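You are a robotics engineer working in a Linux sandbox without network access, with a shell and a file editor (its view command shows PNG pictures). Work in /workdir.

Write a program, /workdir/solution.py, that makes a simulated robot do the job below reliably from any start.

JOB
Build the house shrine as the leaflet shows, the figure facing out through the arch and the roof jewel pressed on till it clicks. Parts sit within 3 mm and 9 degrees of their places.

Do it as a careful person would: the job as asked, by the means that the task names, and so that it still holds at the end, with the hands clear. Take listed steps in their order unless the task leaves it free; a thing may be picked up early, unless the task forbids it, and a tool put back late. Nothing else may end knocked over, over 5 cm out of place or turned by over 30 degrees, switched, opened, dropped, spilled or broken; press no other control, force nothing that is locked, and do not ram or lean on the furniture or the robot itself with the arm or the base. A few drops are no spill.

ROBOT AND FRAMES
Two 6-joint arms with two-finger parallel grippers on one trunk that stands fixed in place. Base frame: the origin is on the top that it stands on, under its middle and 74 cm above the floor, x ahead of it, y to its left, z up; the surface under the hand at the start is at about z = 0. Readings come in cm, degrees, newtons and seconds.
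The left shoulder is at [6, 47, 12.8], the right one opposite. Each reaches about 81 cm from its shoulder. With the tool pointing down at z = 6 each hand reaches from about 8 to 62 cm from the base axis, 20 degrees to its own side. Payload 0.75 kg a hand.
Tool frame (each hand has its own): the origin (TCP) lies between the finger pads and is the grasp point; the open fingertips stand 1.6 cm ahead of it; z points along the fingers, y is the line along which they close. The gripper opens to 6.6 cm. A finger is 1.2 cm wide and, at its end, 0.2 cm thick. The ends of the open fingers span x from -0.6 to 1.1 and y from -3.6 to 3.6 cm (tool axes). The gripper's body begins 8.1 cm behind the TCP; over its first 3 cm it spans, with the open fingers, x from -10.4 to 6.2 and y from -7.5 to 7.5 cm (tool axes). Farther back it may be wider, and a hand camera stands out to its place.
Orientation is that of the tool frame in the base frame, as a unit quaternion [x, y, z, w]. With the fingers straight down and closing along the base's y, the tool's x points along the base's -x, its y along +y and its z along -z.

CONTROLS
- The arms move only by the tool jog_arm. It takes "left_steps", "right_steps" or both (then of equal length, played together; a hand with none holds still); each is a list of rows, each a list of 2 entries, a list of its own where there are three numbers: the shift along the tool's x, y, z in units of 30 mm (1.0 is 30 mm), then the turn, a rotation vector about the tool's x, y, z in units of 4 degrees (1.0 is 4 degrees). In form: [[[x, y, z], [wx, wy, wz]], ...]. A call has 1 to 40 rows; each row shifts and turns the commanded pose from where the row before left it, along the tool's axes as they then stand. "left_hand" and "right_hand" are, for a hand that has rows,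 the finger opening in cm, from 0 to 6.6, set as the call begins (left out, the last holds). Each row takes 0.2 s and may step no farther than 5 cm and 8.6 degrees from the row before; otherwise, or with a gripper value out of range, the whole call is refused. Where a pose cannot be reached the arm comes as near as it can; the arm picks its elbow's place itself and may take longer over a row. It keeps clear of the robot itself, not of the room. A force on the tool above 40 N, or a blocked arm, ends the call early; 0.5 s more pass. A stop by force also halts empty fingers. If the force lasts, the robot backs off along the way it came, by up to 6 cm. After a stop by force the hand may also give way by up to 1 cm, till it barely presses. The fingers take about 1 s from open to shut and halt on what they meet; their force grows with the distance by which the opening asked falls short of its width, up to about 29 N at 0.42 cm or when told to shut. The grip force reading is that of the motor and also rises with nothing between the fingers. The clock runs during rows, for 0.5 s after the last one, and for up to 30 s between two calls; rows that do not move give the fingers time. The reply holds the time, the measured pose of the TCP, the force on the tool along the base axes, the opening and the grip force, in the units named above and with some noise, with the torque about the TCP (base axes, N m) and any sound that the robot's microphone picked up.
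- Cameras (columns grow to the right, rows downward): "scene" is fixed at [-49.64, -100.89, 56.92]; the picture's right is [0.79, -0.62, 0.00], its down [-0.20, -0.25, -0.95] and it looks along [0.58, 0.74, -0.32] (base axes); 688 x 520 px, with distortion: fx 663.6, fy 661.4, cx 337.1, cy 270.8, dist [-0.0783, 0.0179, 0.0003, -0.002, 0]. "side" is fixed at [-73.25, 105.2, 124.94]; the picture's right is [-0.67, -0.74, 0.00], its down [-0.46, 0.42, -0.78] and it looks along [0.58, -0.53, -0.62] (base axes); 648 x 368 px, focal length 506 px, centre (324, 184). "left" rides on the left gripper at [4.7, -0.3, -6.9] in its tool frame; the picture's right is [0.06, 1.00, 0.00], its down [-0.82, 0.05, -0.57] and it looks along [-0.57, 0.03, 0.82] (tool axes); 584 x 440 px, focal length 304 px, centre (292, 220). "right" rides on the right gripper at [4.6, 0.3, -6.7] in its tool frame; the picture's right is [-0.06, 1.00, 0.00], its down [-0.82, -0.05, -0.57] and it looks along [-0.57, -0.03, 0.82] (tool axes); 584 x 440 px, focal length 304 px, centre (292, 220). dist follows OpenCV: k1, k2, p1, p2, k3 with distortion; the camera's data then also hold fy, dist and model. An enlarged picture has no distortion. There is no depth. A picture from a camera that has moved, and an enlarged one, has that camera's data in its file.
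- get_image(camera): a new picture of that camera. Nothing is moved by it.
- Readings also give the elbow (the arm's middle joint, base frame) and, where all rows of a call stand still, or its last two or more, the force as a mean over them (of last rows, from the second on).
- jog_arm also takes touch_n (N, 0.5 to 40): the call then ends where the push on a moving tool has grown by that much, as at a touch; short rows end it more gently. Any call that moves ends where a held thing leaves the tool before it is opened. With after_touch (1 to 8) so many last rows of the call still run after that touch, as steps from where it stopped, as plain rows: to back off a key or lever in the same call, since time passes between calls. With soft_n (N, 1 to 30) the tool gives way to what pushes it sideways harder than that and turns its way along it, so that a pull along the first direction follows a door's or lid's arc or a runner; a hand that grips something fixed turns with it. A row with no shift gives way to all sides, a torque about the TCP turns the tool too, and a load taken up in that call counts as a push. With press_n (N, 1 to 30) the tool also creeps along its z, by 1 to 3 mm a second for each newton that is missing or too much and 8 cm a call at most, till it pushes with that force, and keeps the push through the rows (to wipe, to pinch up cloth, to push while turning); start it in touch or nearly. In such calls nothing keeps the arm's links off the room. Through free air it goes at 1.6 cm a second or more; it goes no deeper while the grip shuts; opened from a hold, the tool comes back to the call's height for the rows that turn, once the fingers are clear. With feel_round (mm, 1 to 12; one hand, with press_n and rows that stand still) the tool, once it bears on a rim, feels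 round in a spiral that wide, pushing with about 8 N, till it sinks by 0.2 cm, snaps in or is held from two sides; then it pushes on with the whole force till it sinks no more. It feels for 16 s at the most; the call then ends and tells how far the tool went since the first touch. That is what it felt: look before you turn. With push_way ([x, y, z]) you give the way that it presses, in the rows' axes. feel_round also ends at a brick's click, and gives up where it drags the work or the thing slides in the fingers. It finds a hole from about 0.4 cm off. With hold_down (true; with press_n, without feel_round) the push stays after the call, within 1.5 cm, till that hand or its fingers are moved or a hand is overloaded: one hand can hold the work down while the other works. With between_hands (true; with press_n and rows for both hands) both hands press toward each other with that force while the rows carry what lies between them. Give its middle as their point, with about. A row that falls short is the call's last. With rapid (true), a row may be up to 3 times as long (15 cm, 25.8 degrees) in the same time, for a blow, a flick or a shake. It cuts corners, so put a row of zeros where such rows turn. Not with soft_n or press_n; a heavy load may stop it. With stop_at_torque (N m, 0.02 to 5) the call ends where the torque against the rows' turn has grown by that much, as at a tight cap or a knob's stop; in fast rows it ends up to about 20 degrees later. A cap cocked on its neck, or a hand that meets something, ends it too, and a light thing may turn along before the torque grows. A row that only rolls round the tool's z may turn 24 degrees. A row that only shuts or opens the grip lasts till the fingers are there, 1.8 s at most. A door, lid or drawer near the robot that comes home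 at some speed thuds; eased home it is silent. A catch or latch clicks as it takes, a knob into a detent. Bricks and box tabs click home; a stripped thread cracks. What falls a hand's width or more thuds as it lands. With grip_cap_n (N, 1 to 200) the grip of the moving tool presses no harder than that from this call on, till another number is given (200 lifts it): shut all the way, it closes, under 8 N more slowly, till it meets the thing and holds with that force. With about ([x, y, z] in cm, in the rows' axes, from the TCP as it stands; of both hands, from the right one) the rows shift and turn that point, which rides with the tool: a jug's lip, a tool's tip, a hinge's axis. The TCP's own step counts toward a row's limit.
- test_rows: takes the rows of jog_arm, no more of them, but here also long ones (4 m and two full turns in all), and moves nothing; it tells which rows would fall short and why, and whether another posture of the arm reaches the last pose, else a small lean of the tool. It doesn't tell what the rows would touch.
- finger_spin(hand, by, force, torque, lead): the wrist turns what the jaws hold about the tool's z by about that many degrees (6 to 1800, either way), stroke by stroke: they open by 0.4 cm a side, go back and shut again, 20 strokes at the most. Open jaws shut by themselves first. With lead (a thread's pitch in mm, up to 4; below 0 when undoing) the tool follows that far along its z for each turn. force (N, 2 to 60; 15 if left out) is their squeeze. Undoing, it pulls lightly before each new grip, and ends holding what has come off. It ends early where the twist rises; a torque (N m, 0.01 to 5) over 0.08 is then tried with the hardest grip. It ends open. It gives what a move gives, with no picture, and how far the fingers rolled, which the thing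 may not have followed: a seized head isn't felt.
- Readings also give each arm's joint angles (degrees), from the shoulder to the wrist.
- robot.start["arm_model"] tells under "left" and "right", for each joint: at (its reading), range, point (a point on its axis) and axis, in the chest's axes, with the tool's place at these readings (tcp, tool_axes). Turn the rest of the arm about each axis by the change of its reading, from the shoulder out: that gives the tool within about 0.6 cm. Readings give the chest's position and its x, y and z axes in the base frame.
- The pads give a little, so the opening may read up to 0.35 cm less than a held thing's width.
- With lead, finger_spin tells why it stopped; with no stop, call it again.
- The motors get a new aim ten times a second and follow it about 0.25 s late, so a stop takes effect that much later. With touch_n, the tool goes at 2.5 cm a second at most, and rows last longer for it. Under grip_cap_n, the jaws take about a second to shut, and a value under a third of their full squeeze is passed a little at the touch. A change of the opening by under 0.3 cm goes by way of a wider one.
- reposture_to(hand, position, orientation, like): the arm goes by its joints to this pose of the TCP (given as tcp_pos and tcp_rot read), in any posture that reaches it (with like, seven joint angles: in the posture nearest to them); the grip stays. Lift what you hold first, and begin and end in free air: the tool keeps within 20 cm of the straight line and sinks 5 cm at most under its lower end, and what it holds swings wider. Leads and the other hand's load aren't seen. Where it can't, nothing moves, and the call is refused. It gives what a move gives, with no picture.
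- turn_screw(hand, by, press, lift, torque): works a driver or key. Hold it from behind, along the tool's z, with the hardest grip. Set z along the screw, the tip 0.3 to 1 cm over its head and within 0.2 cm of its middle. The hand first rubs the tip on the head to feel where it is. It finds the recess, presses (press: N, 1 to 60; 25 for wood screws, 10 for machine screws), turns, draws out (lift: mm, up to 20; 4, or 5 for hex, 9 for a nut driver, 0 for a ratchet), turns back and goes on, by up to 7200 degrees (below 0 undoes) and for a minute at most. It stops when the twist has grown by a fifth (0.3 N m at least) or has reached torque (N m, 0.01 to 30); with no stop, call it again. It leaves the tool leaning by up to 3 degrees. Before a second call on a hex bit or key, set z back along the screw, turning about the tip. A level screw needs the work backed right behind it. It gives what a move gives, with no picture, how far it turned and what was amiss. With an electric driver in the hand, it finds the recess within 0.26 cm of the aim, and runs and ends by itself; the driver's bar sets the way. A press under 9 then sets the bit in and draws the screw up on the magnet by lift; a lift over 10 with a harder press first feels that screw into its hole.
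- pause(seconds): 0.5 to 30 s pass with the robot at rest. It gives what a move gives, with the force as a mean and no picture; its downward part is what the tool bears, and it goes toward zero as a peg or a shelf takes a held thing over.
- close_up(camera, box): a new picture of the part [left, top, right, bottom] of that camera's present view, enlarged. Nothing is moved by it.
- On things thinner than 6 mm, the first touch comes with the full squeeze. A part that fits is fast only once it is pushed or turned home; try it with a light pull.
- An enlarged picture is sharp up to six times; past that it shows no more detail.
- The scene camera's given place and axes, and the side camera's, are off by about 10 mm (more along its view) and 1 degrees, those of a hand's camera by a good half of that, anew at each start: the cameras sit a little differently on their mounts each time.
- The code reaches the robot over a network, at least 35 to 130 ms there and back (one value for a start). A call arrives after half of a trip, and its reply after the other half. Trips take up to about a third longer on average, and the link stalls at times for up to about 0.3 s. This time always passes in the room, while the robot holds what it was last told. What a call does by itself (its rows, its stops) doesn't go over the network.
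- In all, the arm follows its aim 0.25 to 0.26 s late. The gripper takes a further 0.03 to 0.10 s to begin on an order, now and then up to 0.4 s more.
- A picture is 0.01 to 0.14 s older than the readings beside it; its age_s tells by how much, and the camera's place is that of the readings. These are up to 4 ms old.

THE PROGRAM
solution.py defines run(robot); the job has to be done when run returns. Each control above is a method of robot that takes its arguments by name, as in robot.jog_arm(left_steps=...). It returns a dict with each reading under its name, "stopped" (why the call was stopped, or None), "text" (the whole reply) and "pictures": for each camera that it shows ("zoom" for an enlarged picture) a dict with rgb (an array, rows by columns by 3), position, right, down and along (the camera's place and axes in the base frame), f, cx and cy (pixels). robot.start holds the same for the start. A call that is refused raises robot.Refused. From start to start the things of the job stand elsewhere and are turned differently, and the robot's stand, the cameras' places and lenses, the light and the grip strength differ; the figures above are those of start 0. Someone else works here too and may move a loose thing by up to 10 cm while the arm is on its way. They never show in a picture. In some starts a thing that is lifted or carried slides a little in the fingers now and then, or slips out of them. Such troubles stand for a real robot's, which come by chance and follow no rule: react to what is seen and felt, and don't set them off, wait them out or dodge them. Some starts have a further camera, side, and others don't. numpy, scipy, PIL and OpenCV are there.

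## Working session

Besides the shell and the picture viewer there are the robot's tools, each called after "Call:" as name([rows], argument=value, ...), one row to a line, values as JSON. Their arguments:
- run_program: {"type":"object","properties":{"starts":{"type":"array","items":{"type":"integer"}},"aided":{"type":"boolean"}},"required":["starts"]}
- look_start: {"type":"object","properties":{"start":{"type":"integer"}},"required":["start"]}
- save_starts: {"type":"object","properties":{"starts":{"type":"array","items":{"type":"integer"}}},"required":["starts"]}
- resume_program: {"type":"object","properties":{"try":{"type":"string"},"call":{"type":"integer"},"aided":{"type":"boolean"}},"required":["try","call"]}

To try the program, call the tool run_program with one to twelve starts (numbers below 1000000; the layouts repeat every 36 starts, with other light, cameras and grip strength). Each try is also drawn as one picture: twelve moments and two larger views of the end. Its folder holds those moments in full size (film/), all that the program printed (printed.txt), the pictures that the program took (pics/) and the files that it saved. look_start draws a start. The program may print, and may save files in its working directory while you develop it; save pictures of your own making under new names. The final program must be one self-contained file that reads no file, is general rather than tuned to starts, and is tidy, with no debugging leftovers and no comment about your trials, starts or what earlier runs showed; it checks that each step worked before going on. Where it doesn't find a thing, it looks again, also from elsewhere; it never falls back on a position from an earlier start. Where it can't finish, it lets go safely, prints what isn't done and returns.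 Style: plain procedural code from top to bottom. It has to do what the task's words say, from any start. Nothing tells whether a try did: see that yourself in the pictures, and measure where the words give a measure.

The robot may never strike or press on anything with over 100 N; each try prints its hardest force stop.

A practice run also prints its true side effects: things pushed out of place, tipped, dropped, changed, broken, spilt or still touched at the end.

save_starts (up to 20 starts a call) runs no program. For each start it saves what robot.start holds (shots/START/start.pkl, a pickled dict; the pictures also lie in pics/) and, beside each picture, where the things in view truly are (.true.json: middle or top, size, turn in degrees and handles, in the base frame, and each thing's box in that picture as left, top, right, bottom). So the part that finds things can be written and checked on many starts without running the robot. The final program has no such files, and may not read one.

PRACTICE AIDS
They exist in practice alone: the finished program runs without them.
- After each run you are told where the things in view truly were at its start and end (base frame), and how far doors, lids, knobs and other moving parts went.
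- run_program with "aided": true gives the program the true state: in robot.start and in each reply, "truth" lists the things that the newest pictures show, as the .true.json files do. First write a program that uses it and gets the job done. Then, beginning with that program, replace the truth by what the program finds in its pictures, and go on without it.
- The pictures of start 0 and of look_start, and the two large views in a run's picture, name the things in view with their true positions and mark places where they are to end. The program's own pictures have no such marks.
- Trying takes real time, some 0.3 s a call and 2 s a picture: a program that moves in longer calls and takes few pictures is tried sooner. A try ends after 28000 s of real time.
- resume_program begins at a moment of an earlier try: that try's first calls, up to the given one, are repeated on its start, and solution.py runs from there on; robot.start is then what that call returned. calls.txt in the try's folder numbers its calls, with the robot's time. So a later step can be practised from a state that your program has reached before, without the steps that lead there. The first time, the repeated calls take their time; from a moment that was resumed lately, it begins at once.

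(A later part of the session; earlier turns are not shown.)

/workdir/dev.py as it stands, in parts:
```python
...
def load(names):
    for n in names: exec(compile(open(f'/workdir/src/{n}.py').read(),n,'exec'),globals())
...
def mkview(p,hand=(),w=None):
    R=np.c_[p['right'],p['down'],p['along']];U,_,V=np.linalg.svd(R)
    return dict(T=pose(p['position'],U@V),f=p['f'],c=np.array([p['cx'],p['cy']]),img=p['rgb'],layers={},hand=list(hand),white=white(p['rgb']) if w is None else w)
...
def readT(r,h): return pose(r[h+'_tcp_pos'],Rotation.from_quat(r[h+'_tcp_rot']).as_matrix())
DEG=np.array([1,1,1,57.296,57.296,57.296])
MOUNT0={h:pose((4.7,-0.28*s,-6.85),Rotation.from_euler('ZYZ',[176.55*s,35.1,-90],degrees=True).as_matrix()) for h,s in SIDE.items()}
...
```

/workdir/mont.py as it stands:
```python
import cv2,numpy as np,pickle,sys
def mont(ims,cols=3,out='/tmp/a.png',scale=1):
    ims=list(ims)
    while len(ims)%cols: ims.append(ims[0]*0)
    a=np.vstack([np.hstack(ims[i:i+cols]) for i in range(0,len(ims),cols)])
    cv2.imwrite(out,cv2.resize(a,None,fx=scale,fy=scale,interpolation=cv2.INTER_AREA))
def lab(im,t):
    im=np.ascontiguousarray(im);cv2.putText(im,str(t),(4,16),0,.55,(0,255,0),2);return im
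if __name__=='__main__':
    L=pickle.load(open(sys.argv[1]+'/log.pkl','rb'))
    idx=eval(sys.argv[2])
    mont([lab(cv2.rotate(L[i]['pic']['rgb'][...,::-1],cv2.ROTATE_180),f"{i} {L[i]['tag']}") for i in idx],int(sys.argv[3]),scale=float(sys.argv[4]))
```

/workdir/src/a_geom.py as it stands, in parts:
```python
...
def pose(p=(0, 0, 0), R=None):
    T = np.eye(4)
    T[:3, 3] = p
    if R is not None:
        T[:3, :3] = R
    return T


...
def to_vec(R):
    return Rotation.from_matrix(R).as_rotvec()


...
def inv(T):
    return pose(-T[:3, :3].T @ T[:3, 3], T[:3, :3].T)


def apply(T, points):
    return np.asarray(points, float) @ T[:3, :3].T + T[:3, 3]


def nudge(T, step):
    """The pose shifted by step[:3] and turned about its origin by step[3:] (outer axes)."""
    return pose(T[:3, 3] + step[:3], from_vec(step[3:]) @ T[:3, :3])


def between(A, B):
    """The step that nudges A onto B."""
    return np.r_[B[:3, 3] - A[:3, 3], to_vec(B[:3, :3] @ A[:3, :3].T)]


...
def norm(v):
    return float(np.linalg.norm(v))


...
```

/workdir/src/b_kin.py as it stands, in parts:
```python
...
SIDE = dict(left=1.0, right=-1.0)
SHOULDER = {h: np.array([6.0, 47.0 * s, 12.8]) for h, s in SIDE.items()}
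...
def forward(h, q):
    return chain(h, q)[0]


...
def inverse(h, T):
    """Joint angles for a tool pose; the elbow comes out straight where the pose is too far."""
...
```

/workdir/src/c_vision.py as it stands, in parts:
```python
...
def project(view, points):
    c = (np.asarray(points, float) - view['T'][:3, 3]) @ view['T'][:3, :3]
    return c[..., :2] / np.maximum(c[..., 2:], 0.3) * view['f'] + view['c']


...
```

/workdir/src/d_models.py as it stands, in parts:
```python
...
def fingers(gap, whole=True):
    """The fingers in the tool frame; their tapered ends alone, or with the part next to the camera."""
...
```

```bash
cd /workdir; cat > /tmp/h.py <<'E'
from dev import *
np.set_printoptions(linewidth=250,precision=2)
for f in sorted(glob.glob('runs/013*/L.pkl')):
  var,L=pickle.load(open(f,'rb'))
  for h in SIDE:
    E=[]
    for t,c,m in L:
        pt=apply(inv(c[h]),c[h][:3,3]-[0,0,10]);E.append(np.r_[(apply(m[h],pt)-apply(c[h],pt))*10,between(c[h],m[h])*DEG*[10,10,10,1,1,1]])
    E=np.array(E).reshape(-1,2,9)[1:]
    print(var,h[0],'same',E[:9,0,:3].std(0),'ramp',E[9:,0,:3].std(0),'tcp',E[9:,0,3:6].std(0),'step mean',(E[:,1]-E[:,0]).mean(0)[:3],'sd',(E[:,1]-E[:,0]).std(0)[:3])
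E
python3 /tmp/h.py
```

```text
0 l same [0.36 0.39 2.14] ramp [0.55 0.5  2.68] tcp [0.36 0.55 2.69] step mean [ 0.18  0.08 -3.21] sd [0.38 0.38 1.68]
0 r same [0.37 0.27 1.05] ramp [0.64 0.34 0.75] tcp [0.57 0.31 0.75] step mean [ 0.14  0.07 -1.57] sd [0.33 0.29 0.78]
3 l same [1.02 0.53 1.5 ] ramp [0.78 0.87 1.08] tcp [0.72 0.84 1.08] step mean [-0.36 -0.07 -0.31] sd [0.47 0.47 1.3 ]
3 r same [0.45 0.5  1.8 ] ramp [0.48 0.71 1.15] tcp [0.4  0.61 1.15] step mean [-0.2   0.27 -1.24] sd [0.43 0.47 1.13]
4 l same [0.82 0.58 1.19] ramp [1.08 0.51 1.01] tcp [0.95 0.46 1.02] step mean [ 0.07  0.09 -0.39] sd [0.36 0.33 0.81]
4 r same [0.63 0.54 1.32] ramp [0.79 0.72 1.33] tcp [0.7  0.64 1.34] step mean [-0.08 -0.08 -1.45] sd [0.49 0.48 1.17]
5 l same [0.48 0.24 1.79] ramp [0.7  0.51 2.27] tcp [0.75 0.49 2.28] step mean [-0.25  0.19 -3.05] sd [0.39 0.37 1.35]
5 r same [0.32 0.47 1.48] ramp [0.71 0.53 1.21] tcp [0.69 0.37 1.21] step mean [ 0.04 -0.04 -1.43] sd [0.52 0.47 1.28]
1 l same [0.41 0.27 0.94] ramp [0.52 0.37 1.4 ] tcp [0.54 0.43 1.4 ] step mean [-0.2   0.26 -3.32] sd [0.37 0.34 1.13]
1 r same [0.23 0.33 0.9 ] ramp [0.64 0.63 0.75] tcp [0.67 0.58 0.75] step mean [-0.16 -0.1  -1.88] sd [0.25 0.25 0.52]
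2 l same [0.53 0.42 1.25] ramp [0.9  0.44 1.46] tcp [0.97 0.36 1.46] step mean [-0.16 -0.22 -2.82] sd [0.43 0.44 1.28]
2 r same [0.27 0.22 0.68] ramp [0.36 0.3  0.64] tcp [0.37 0.3  0.64] step mean [-0.03  0.16 -1.68] sd [0.37 0.29 0.72]
```

```bash
cd /workdir
cat > /tmp/h.py <<'E'
from dev import *
np.set_printoptions(linewidth=250,precision=2)
var,L=pickle.load(open('runs/013_start36/L.pkl','rb'))
for h in SIDE:
    print(inverse(h,L[0][1][h]))
    for t,c,m in L[:24]:
        print(t,between(c[h],m[h])*DEG*[10,10,10,1,1,1],inverse(h,m[h])-inverse(h,c[h]))
E
python3 /tmp/h.py; awk '{print $2}' runs/013_start36/calls.txt | head -25 | tr '\n' ' '
```

```text
[41.87 26.97 51.8  -2.05 91.43 11.65]
0 [ 0.4  -1.2  -6.7   0.4   0.74 -0.25] [-0.02  0.76 -0.05  0.23  0.1  -0.23]
1 [ 0.5  -1.7  -8.8   0.69  0.91 -0.21] [ 0.06  1.11 -0.25  0.12  0.27 -0.14]
0 [ 0.7  -1.3  -4.4   0.37  0.63 -0.25] [-0.01  0.87 -0.66  0.18  0.5  -0.25]
1 [ 1.1  -1.7  -6.8   0.4   0.74 -0.25] [-0.03  1.02 -0.44  0.23  0.24 -0.25]
0 [ 0.9  -1.5  -5.4   0.4   0.74 -0.25] [-0.03  1.   -0.69  0.23  0.5  -0.26]
1 [ 1.1  -1.9  -9.9   0.72  1.01 -0.35] [ 0.    1.32 -0.38  0.19  0.29 -0.33]
0 [ 0.8  -1.3  -7.2   0.55  0.83 -0.21] [-0.02  1.   -0.37  0.18  0.34 -0.21]
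1 [  1.2   -1.6  -11.     0.75   1.13  -0.21] [-0.05  1.34 -0.22  0.24  0.21 -0.23]
0 [ 1.1  -1.8  -6.5   0.4   0.74 -0.25] [-0.02  1.04 -0.54  0.23  0.32 -0.24]
1 [ 1.6  -2.   -9.1   0.71  1.01 -0.24] [-0.02  1.47 -0.8   0.18  0.54 -0.25]
0 [ 1.1  -1.7  -7.2   0.44  0.86 -0.22] [-0.05  1.09 -0.51  0.29  0.34 -0.23]
1 [ 1.6  -1.8  -9.3   0.75  1.13 -0.21] [-0.06  1.54 -0.87  0.24  0.67 -0.26]
0 [ 1.5  -1.6  -6.1   0.4   0.74 -0.25] [-0.07  1.11 -0.73  0.24  0.44 -0.29]
1 [  1.8   -1.8  -10.3    0.75   1.13  -0.21] [-0.08  1.53 -0.68  0.24  0.47 -0.27]
0 [ 1.6  -1.9  -6.9   0.4   0.74 -0.25] [-0.05  1.14 -0.63  0.24  0.31 -0.27]
1 [ 1.9  -2.2  -9.5   0.72  1.01 -0.35] [-0.03  1.55 -0.85  0.19  0.52 -0.37]
0 [ 1.4  -1.8  -5.7   0.4   0.74 -0.25] [-0.05  1.14 -0.87  0.24  0.54 -0.27]
1 [ 1.9  -1.9  -9.3   0.72  1.01 -0.35] [-0.06  1.51 -0.82  0.2   0.53 -0.4 ]
0 [ 1.8  -1.9  -5.    0.37  0.63 -0.25] [-0.05  1.18 -1.06  0.19  0.59 -0.28]
1 [ 2.   -2.1  -7.4   0.68  0.9  -0.24] [-0.03  1.55 -1.25  0.13  0.81 -0.27]
0 [ 1.5  -2.   -5.8   0.55  0.83 -0.21] [-0.02  1.37 -1.24  0.18  0.85 -0.22]
1 [ 2.   -2.5  -8.8   0.71  1.01 -0.24] [-0.01  1.67 -1.18  0.18  0.73 -0.25]
0 [ 1.7  -2.4  -7.    0.54  0.82 -0.24] [ 0.    1.41 -1.09  0.18  0.64 -0.23]
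1 [ 2.2  -2.7  -8.9   0.75  1.12 -0.35] [-0.03  1.85 -1.47  0.24  0.95 -0.38]
[ 44.14  24.09  57.82   0.    98.09 -25.86]
0 [ 0.4   0.9   1.8   0.06  0.32 -0.36] [-0.07  0.47 -1.1   0.27  0.82  0.34]
1 [ 0.5   0.9   0.   -0.01  0.41 -0.36] [-0.08  0.51 -0.82  0.28  0.61  0.32]
0 [ 0.2   0.5   1.4   0.06  0.32 -0.36] [-0.08  0.35 -0.83  0.27  0.67  0.32]
1 [ 0.6   0.9   0.   -0.17  0.44 -0.36] [-0.05  0.65 -1.03  0.19  0.82  0.34]
0 [ 0.5   0.5   1.6   0.06  0.32 -0.27] [-0.11  0.41 -0.97  0.27  0.74  0.2 ]
1 [ 0.5   0.9   0.   -0.17  0.44 -0.36] [-0.04  0.63 -1.    0.19  0.81  0.34]
0 [ 0.6   0.3   1.8   0.06  0.32 -0.36] [-0.14  0.4  -0.99  0.27  0.78  0.27]
1 [ 0.8   0.4  -0.2  -0.17  0.44 -0.36] [-0.11  0.59 -0.9   0.19  0.74  0.28]
0 [ 0.3   0.1  -0.2  -0.17  0.44 -0.36] [-0.1   0.45 -0.69  0.19  0.67  0.3 ]
1 [ 0.5   0.3  -1.5  -0.14  0.6  -0.36] [-0.15  0.56 -0.6   0.32  0.57  0.25]
0 [ 0.5   0.    0.   -0.17  0.44 -0.36] [-0.12  0.48 -0.77  0.19  0.72  0.27]
1 [ 0.6   0.3  -1.4  -0.14  0.6  -0.36] [-0.16  0.58 -0.66  0.32  0.6   0.25]
0 [ 0.7   0.4   2.9   0.06  0.32 -0.36] [-0.13  0.48 -1.33  0.27  1.04  0.27]
1 [ 0.6   0.3   0.3  -0.17  0.44 -0.36] [-0.1   0.55 -0.94  0.19  0.82  0.28]
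0 [ 0.6  -0.1   0.6  -0.01  0.41 -0.36] [-0.18  0.39 -0.73  0.28  0.65  0.23]
1 [ 0.8   0.4  -0.7  -0.14  0.6  -0.36] [-0.17  0.66 -0.91  0.32  0.78  0.24]
0 [ 0.6   0.3   1.   -0.01  0.41 -0.36] [-0.14  0.47 -0.95  0.28  0.78  0.26]
1 [ 0.7   0.1  -1.6  -0.14  0.6  -0.36] [-0.18  0.56 -0.58  0.32  0.55  0.22]
0 [ 1.    0.3   1.3  -0.01  0.41 -0.36] [-0.18  0.56 -1.15  0.28  0.89  0.23]
1 [ 1.2   0.4  -0.8  -0.14  0.6  -0.36] [-0.2   0.73 -1.    0.32  0.81  0.2 ]
0 [ 0.6   0.3   1.8  -0.01  0.41 -0.36] [-0.14  0.51 -1.16  0.28  0.95  0.26]
1 [ 0.7   0.3  -0.3  -0.08  0.51 -0.27] [-0.16  0.54 -0.79  0.3   0.68  0.15]
0 [ 0.8   0.7   2.4   0.06  0.32 -0.36] [-0.12  0.54 -1.33  0.27  0.98  0.29]
1 [ 0.9   0.8   0.6  -0.01  0.41 -0.27] [-0.12  0.59 -1.06  0.28  0.77  0.18]
6.7 8.3 9.1 10.9 11.7 13.3 14.1 15.7 16.5 18.1 18.9 20.5 21.3 22.9 23.7 25.3 26.1 27.7 28.5 30.1 30.9 32.6 33.4 35.0 35.8 
```

```bash
cd /workdir; cat > /tmp/h.py <<'E'
from dev import *
S=set()
for s in range(36):
    r=pickle.load(open(f'shots/{s}/start.pkl','rb'))
    for h in SIDE:
        p=r['pictures'][h];m=inv(readT(r,h))@mkview(p)['T']
        S.add((h,p['rgb'].shape,round(p['f']),p['cx'],p['cy'],'dist' in p))
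        if s<4: print(between(MOUNT0[h],m)*DEG,r[h+'_tcp_pos'],r['chest position'])
print(S); print({k:(v if k!='rgb' else 0) for k,v in p.items()})
print([ (j['range']) for j in r['arm_model']['left']['joints']] if 'joints' in r['arm_model']['left'] else r['arm_model']['left'])
L=pickle.load(open('runs/008_start0/log.pkl','rb'));print({k:(v if k!='rgb' else v.shape) for k,v in L[3]['pic'].items()})
E
python3 /tmp/h.py
```

```text
[-0.01  0.12 -0.03 -0.02  0.06  0.01] [33.02, 12.76, 21.69] [0.0, -0.02, 12.79]
[-0.03  0.09  0.16  0.02  0.06 -0.11] [33.36, -11.85, 24.52] [0.0, -0.02, 12.79]
[ 0.13 -0.05 -0.04 -0.03 -0.02 -0.09] [32.03, 15.16, 21.76] [-0.0, 0.01, 12.8]
[ 0.05 -0.11 -0.   -0.04 -0.02 -0.06] [31.41, -16.27, 21.8] [-0.0, 0.01, 12.8]
[ 0.08  0.06 -0.01  0.06  0.04 -0.01] [35.87, 21.55, 21.64] [-0.01, 0.01, 12.79]
[ 0.1   0.06  0.01 -0.02  0.14 -0.02] [34.94, -5.56, 21.49] [-0.01, 0.01, 12.79]
[-0.08 -0.08 -0.02 -0.06 -0.06  0.04] [29.26, 19.99, 26.76] [-0.01, -0.01, 12.81]
[-0.07  0.01  0.    0.01 -0.11  0.05] [28.17, -6.85, 24.5] [-0.01, -0.01, 12.81]
{('right', (440, 584, 3), 304, 292.0, 220.0, False), ('left', (440, 584, 3), 304, 292.0, 220.0, False)}
{'position': array([22.82, -8.7 , 33.18]), 'right': array([ 0.06,  1.  , -0.01]), 'down': array([ 0.82, -0.04,  0.57]), 'along': array([ 0.57, -0.04, -0.82]), 'f': 303.9, 'cx': 292.0, 'cy': 220.0, 'age_s': 0.047, 'rgb': 0}
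{'at': [50.06, 7.52, 0.0, 71.85, 0.01, 101.24, 49.89], 'range': [[-175.0, 175.0], [-104.0, 70.0], [0.0, 0.0], [2.0, 178.0], [-175.0, 175.0], [-105.0, 126.0], [-175.0, 175.0]], 'point': [[6.0, 47.0, -4.8], [6.0, 47.0, 0.0], [6.0, 47.0, 0.0], [12.31, 39.46, 28.97], [24.93, 24.39, 32.66], [31.24, 16.86, 34.5], [31.17, 16.94, 24.03]], 'axis': [[0.0, 0.0, -1.0], [0.7667, 0.642, 0.0], [0.0, 0.0, 0.0], [0.7667, 0.642, 0.0], [-0.631, 0.7536, -0.1845], [0.7667, 0.642, -0.0001], [0.0069, -0.0081, 0.9999]], 'slides': [False, False, False, False, False, False, False], 'tcp': [31.11, 17.02, 14.53], 'tool_axes': [[-1.0, 0.0021, 0.0061], [0.0022, 1.0, 0.0081], [-0.0061, 0.0081, -0.9999]]}
{'position': array([ 41.69, -26.96,  13.54]), 'right': array([-1.  , -0.05,  0.06]), 'down': array([0.06, 0.04, 1.  ]), 'along': array([-0.05,  1.  , -0.04]), 'f': 1044.0, 'cx': 292.0, 'cy': 649.8, 'age_s': 0.038, 'rgb': (440, 584, 3)}
```

```bash
cd /workdir; cat > src/e_arm.py <<'E'


# ---------------------------------------------------------------- moving the arms and taking pictures

NOMINAL = {h: SHOULDER[h].copy() for h in SIDE}
BAND = np.array([0.15, 0.6, 0.35, 0.15, 0.25, 0.12])
WIDE = 6.6
ARM = {h: dict(offset=np.zeros(6), held=None, white=None) for h in SIDE}
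LINK = dict(robot=None, reply=None)


class Trouble(Exception):
    """A step did not go as planned."""


def other(h):
    return 'right' if h == 'left' else 'left'


def read_pose(reply, h):
    return pose(reply[h + '_tcp_pos'], Rotation.from_quat(reply[h + '_tcp_rot']).as_matrix())


def take_in(reply):
    LINK['reply'] = reply
    for h, arm in ARM.items():
        arm['q'] = inverse(h, moved(read_pose(reply, h), SHOULDER[h] - NOMINAL[h])) + arm['offset']
        arm['gap'] = reply[h + '_finger_gap']
        arm['tool'] = forward(h, arm['q'])


def connect(robot):
    LINK['robot'] = robot
    take_in(robot.start)
    for h, arm in ARM.items():
        picture = robot.start['pictures'][h]
        axes = Rotation.from_matrix(np.c_[picture['right'], picture['down'], picture['along']]).as_matrix()
        arm['mount'] = inv(arm['tool']) @ pose(picture['position'], axes)
        arm['lens'] = dict(f=picture['f'], c=np.array([picture['cx'], picture['cy']]), size=np.array(picture['rgb'].shape[1::-1]))
        arm['command'] = arm['q'].copy()


def send(h, commands, rest=0, **options):
    """Play joint commands as rows, then rest for some rows. Tells why the arm was stopped, if it was."""
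    arm = ARM[h]
    poses = [forward(h, q - arm['offset']) for q in [arm['command']] + list(commands)]
    steps = [inv(a) @ b for a, b in zip(poses, poses[1:])] + [np.eye(4)] * rest
    rows = [[(s[:3, 3] / 3).tolist(), (np.degrees(to_vec(s[:3, :3])) / 4).tolist()] for s in steps]
    for first in range(0, len(rows), 40):
        take_in(LINK['robot'].jog_arm(**{h + '_steps': rows[first:first + 40]}, **options))
        if LINK['reply']['stopped']:
            arm['command'] = arm['q'].copy()
            return LINK['reply']['stopped']
    if len(commands):
        arm['command'] = commands[-1]
    return None


def led(h, path):
    """Commands for a path that run ahead of it by each joint's friction."""
    arm = ARM[h]
    lead, commands = np.clip(arm['command'] - arm['q'], -BAND, BAND), []
    for a, b in zip([arm['q']] + list(path), path):
        lead = np.clip(lead + 4 * (b - a), -BAND, BAND)
        commands.append(b + lead)
    return commands


def paced(h, path, pace):
    """The rows of a path of joint angles, speeding up and slowing down gently; pace is the share of full speed."""
    path = np.array(path)
    fine = np.concatenate([np.linspace(a, b, 2 + int(np.abs(b - a).max() / 3))[:-1] for a, b in zip(path, path[1:])] + [path[-1:]])
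    poses = [forward(h, q) for q in fine]
    steps = np.array([between(a, b) for a, b in zip(poses, poses[1:])])
    cost = np.max([np.linalg.norm(steps[:, :3], axis=1) / 4.0, np.degrees(np.linalg.norm(steps[:, 3:], axis=1)) / 7.2,
                   np.abs(np.diff(fine, axis=0)).max(1) / 9], axis=0) / pace
    along = np.r_[0, np.cumsum(cost)]
    count = int(np.ceil(along[-1])) + 2
    speed = np.minimum(np.minimum(np.arange(1, count + 1), np.arange(count, 0, -1)) / 3, 1)
    at = np.cumsum(speed) / speed.sum() * along[-1]
    return list(np.array([np.interp(at, along, joint) for joint in fine.T]).T)


def follow(h, legs, rest=2, pace=1.0, **options):
    """Run through legs of joint angles in free air, one after another."""
    arm, rows = ARM[h], []
    arm['command'] = arm['q'] + np.clip(arm['command'] - arm['q'], -BAND, BAND)
    for leg in legs:
        rows += paced(h, [rows[-1] if rows else arm['q']] + list(leg), pace)
    stopped = send(h, led(h, rows), rest, **options)
    if stopped:
        raise Trouble('the %s arm was stopped: %s' % (h, stopped))
    arm['command'] = arm['q'] + np.clip(arm['command'] - arm['q'], -BAND, BAND)


def straight(h, A, B):
    """Joint angles along the straight way from one tool pose to another."""
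    step = between(A, B)
    count = 1 + int(max(norm(step[:3]), np.degrees(norm(step[3:])) / 3))
    return [inverse(h, nudge(A, step * (i + 1) / count)) for i in range(count)]


def set_gap(h, gap, rest=4, **options):
    send(h, [], rest, **{h + '_hand': float(np.clip(gap, 0, WIDE))}, **options)


def whiteness(image):
    """The colour of the grey table."""
    a = image[::3, ::3].reshape(-1, 3).astype(np.float32)
    grey = (np.ptp(a, axis=1) < 0.3 * a.mean(1)) & (a.mean(1) > 70) & (a.mean(1) < 200)
    return np.median(a[grey], axis=0) if grey.sum() > 500 else np.float32(COLOURS['table'])


def camera(h, q=None):
    arm = ARM[h]
    return dict(arm['lens'], T=(arm['tool'] if q is None else forward(h, q)) @ arm['mount'])


def look(h, points=None):
    """A picture of the hand's camera, enlarged round the points if there are any."""
    arm, picture = ARM[h], None
    if points is not None:
        size = arm['lens']['size']
        uv = np.clip(project(camera(h), points), 0, size)
        half = size * max(np.max((np.ptp(uv, axis=0) + 16) / size), 0.2) / 2
        if half[0] < 0.46 * size[0]:
            middle = np.clip((uv.min(0) + uv.max(0)) / 2, half, size - half)
            box_ = [int(round(v)) for v in np.r_[middle - half, middle + half]]
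            picture = LINK['robot'].close_up(camera=h, box=box_)['pictures']['zoom']
    if picture is None:
        picture = LINK['robot'].get_image(camera=h)['pictures'][h]
    image = picture['rgb']
    return dict(camera(h), f=picture['f'], c=np.array([picture['cx'], picture['cy']]), img=image, layers={}, arm=h,
                q=arm['q'].copy(), hand=[(fingers(arm['gap']), arm['tool'])], partner=ARM[other(h)]['q'].copy(),
                white=whiteness(image) if arm['white'] is None else arm['white'])
E
python3 - <<'E'
s=open('/workdir/src/a_geom.py').read()
s=s.replace('''def between(A, B):''','''def moved(T, shift):
    return pose(T[:3, 3] + shift, T[:3, :3])


def raised(T, height):
    return moved(T, (0, 0, height))


def between(A, B):''')
open('/workdir/src/a_geom.py','w').write(s)
E
python3 mont.py runs/008_start0 "[14,15,16,17,18,19,20,21,0,1,6,7]" 4 0.6
```

```text
(no output)
```

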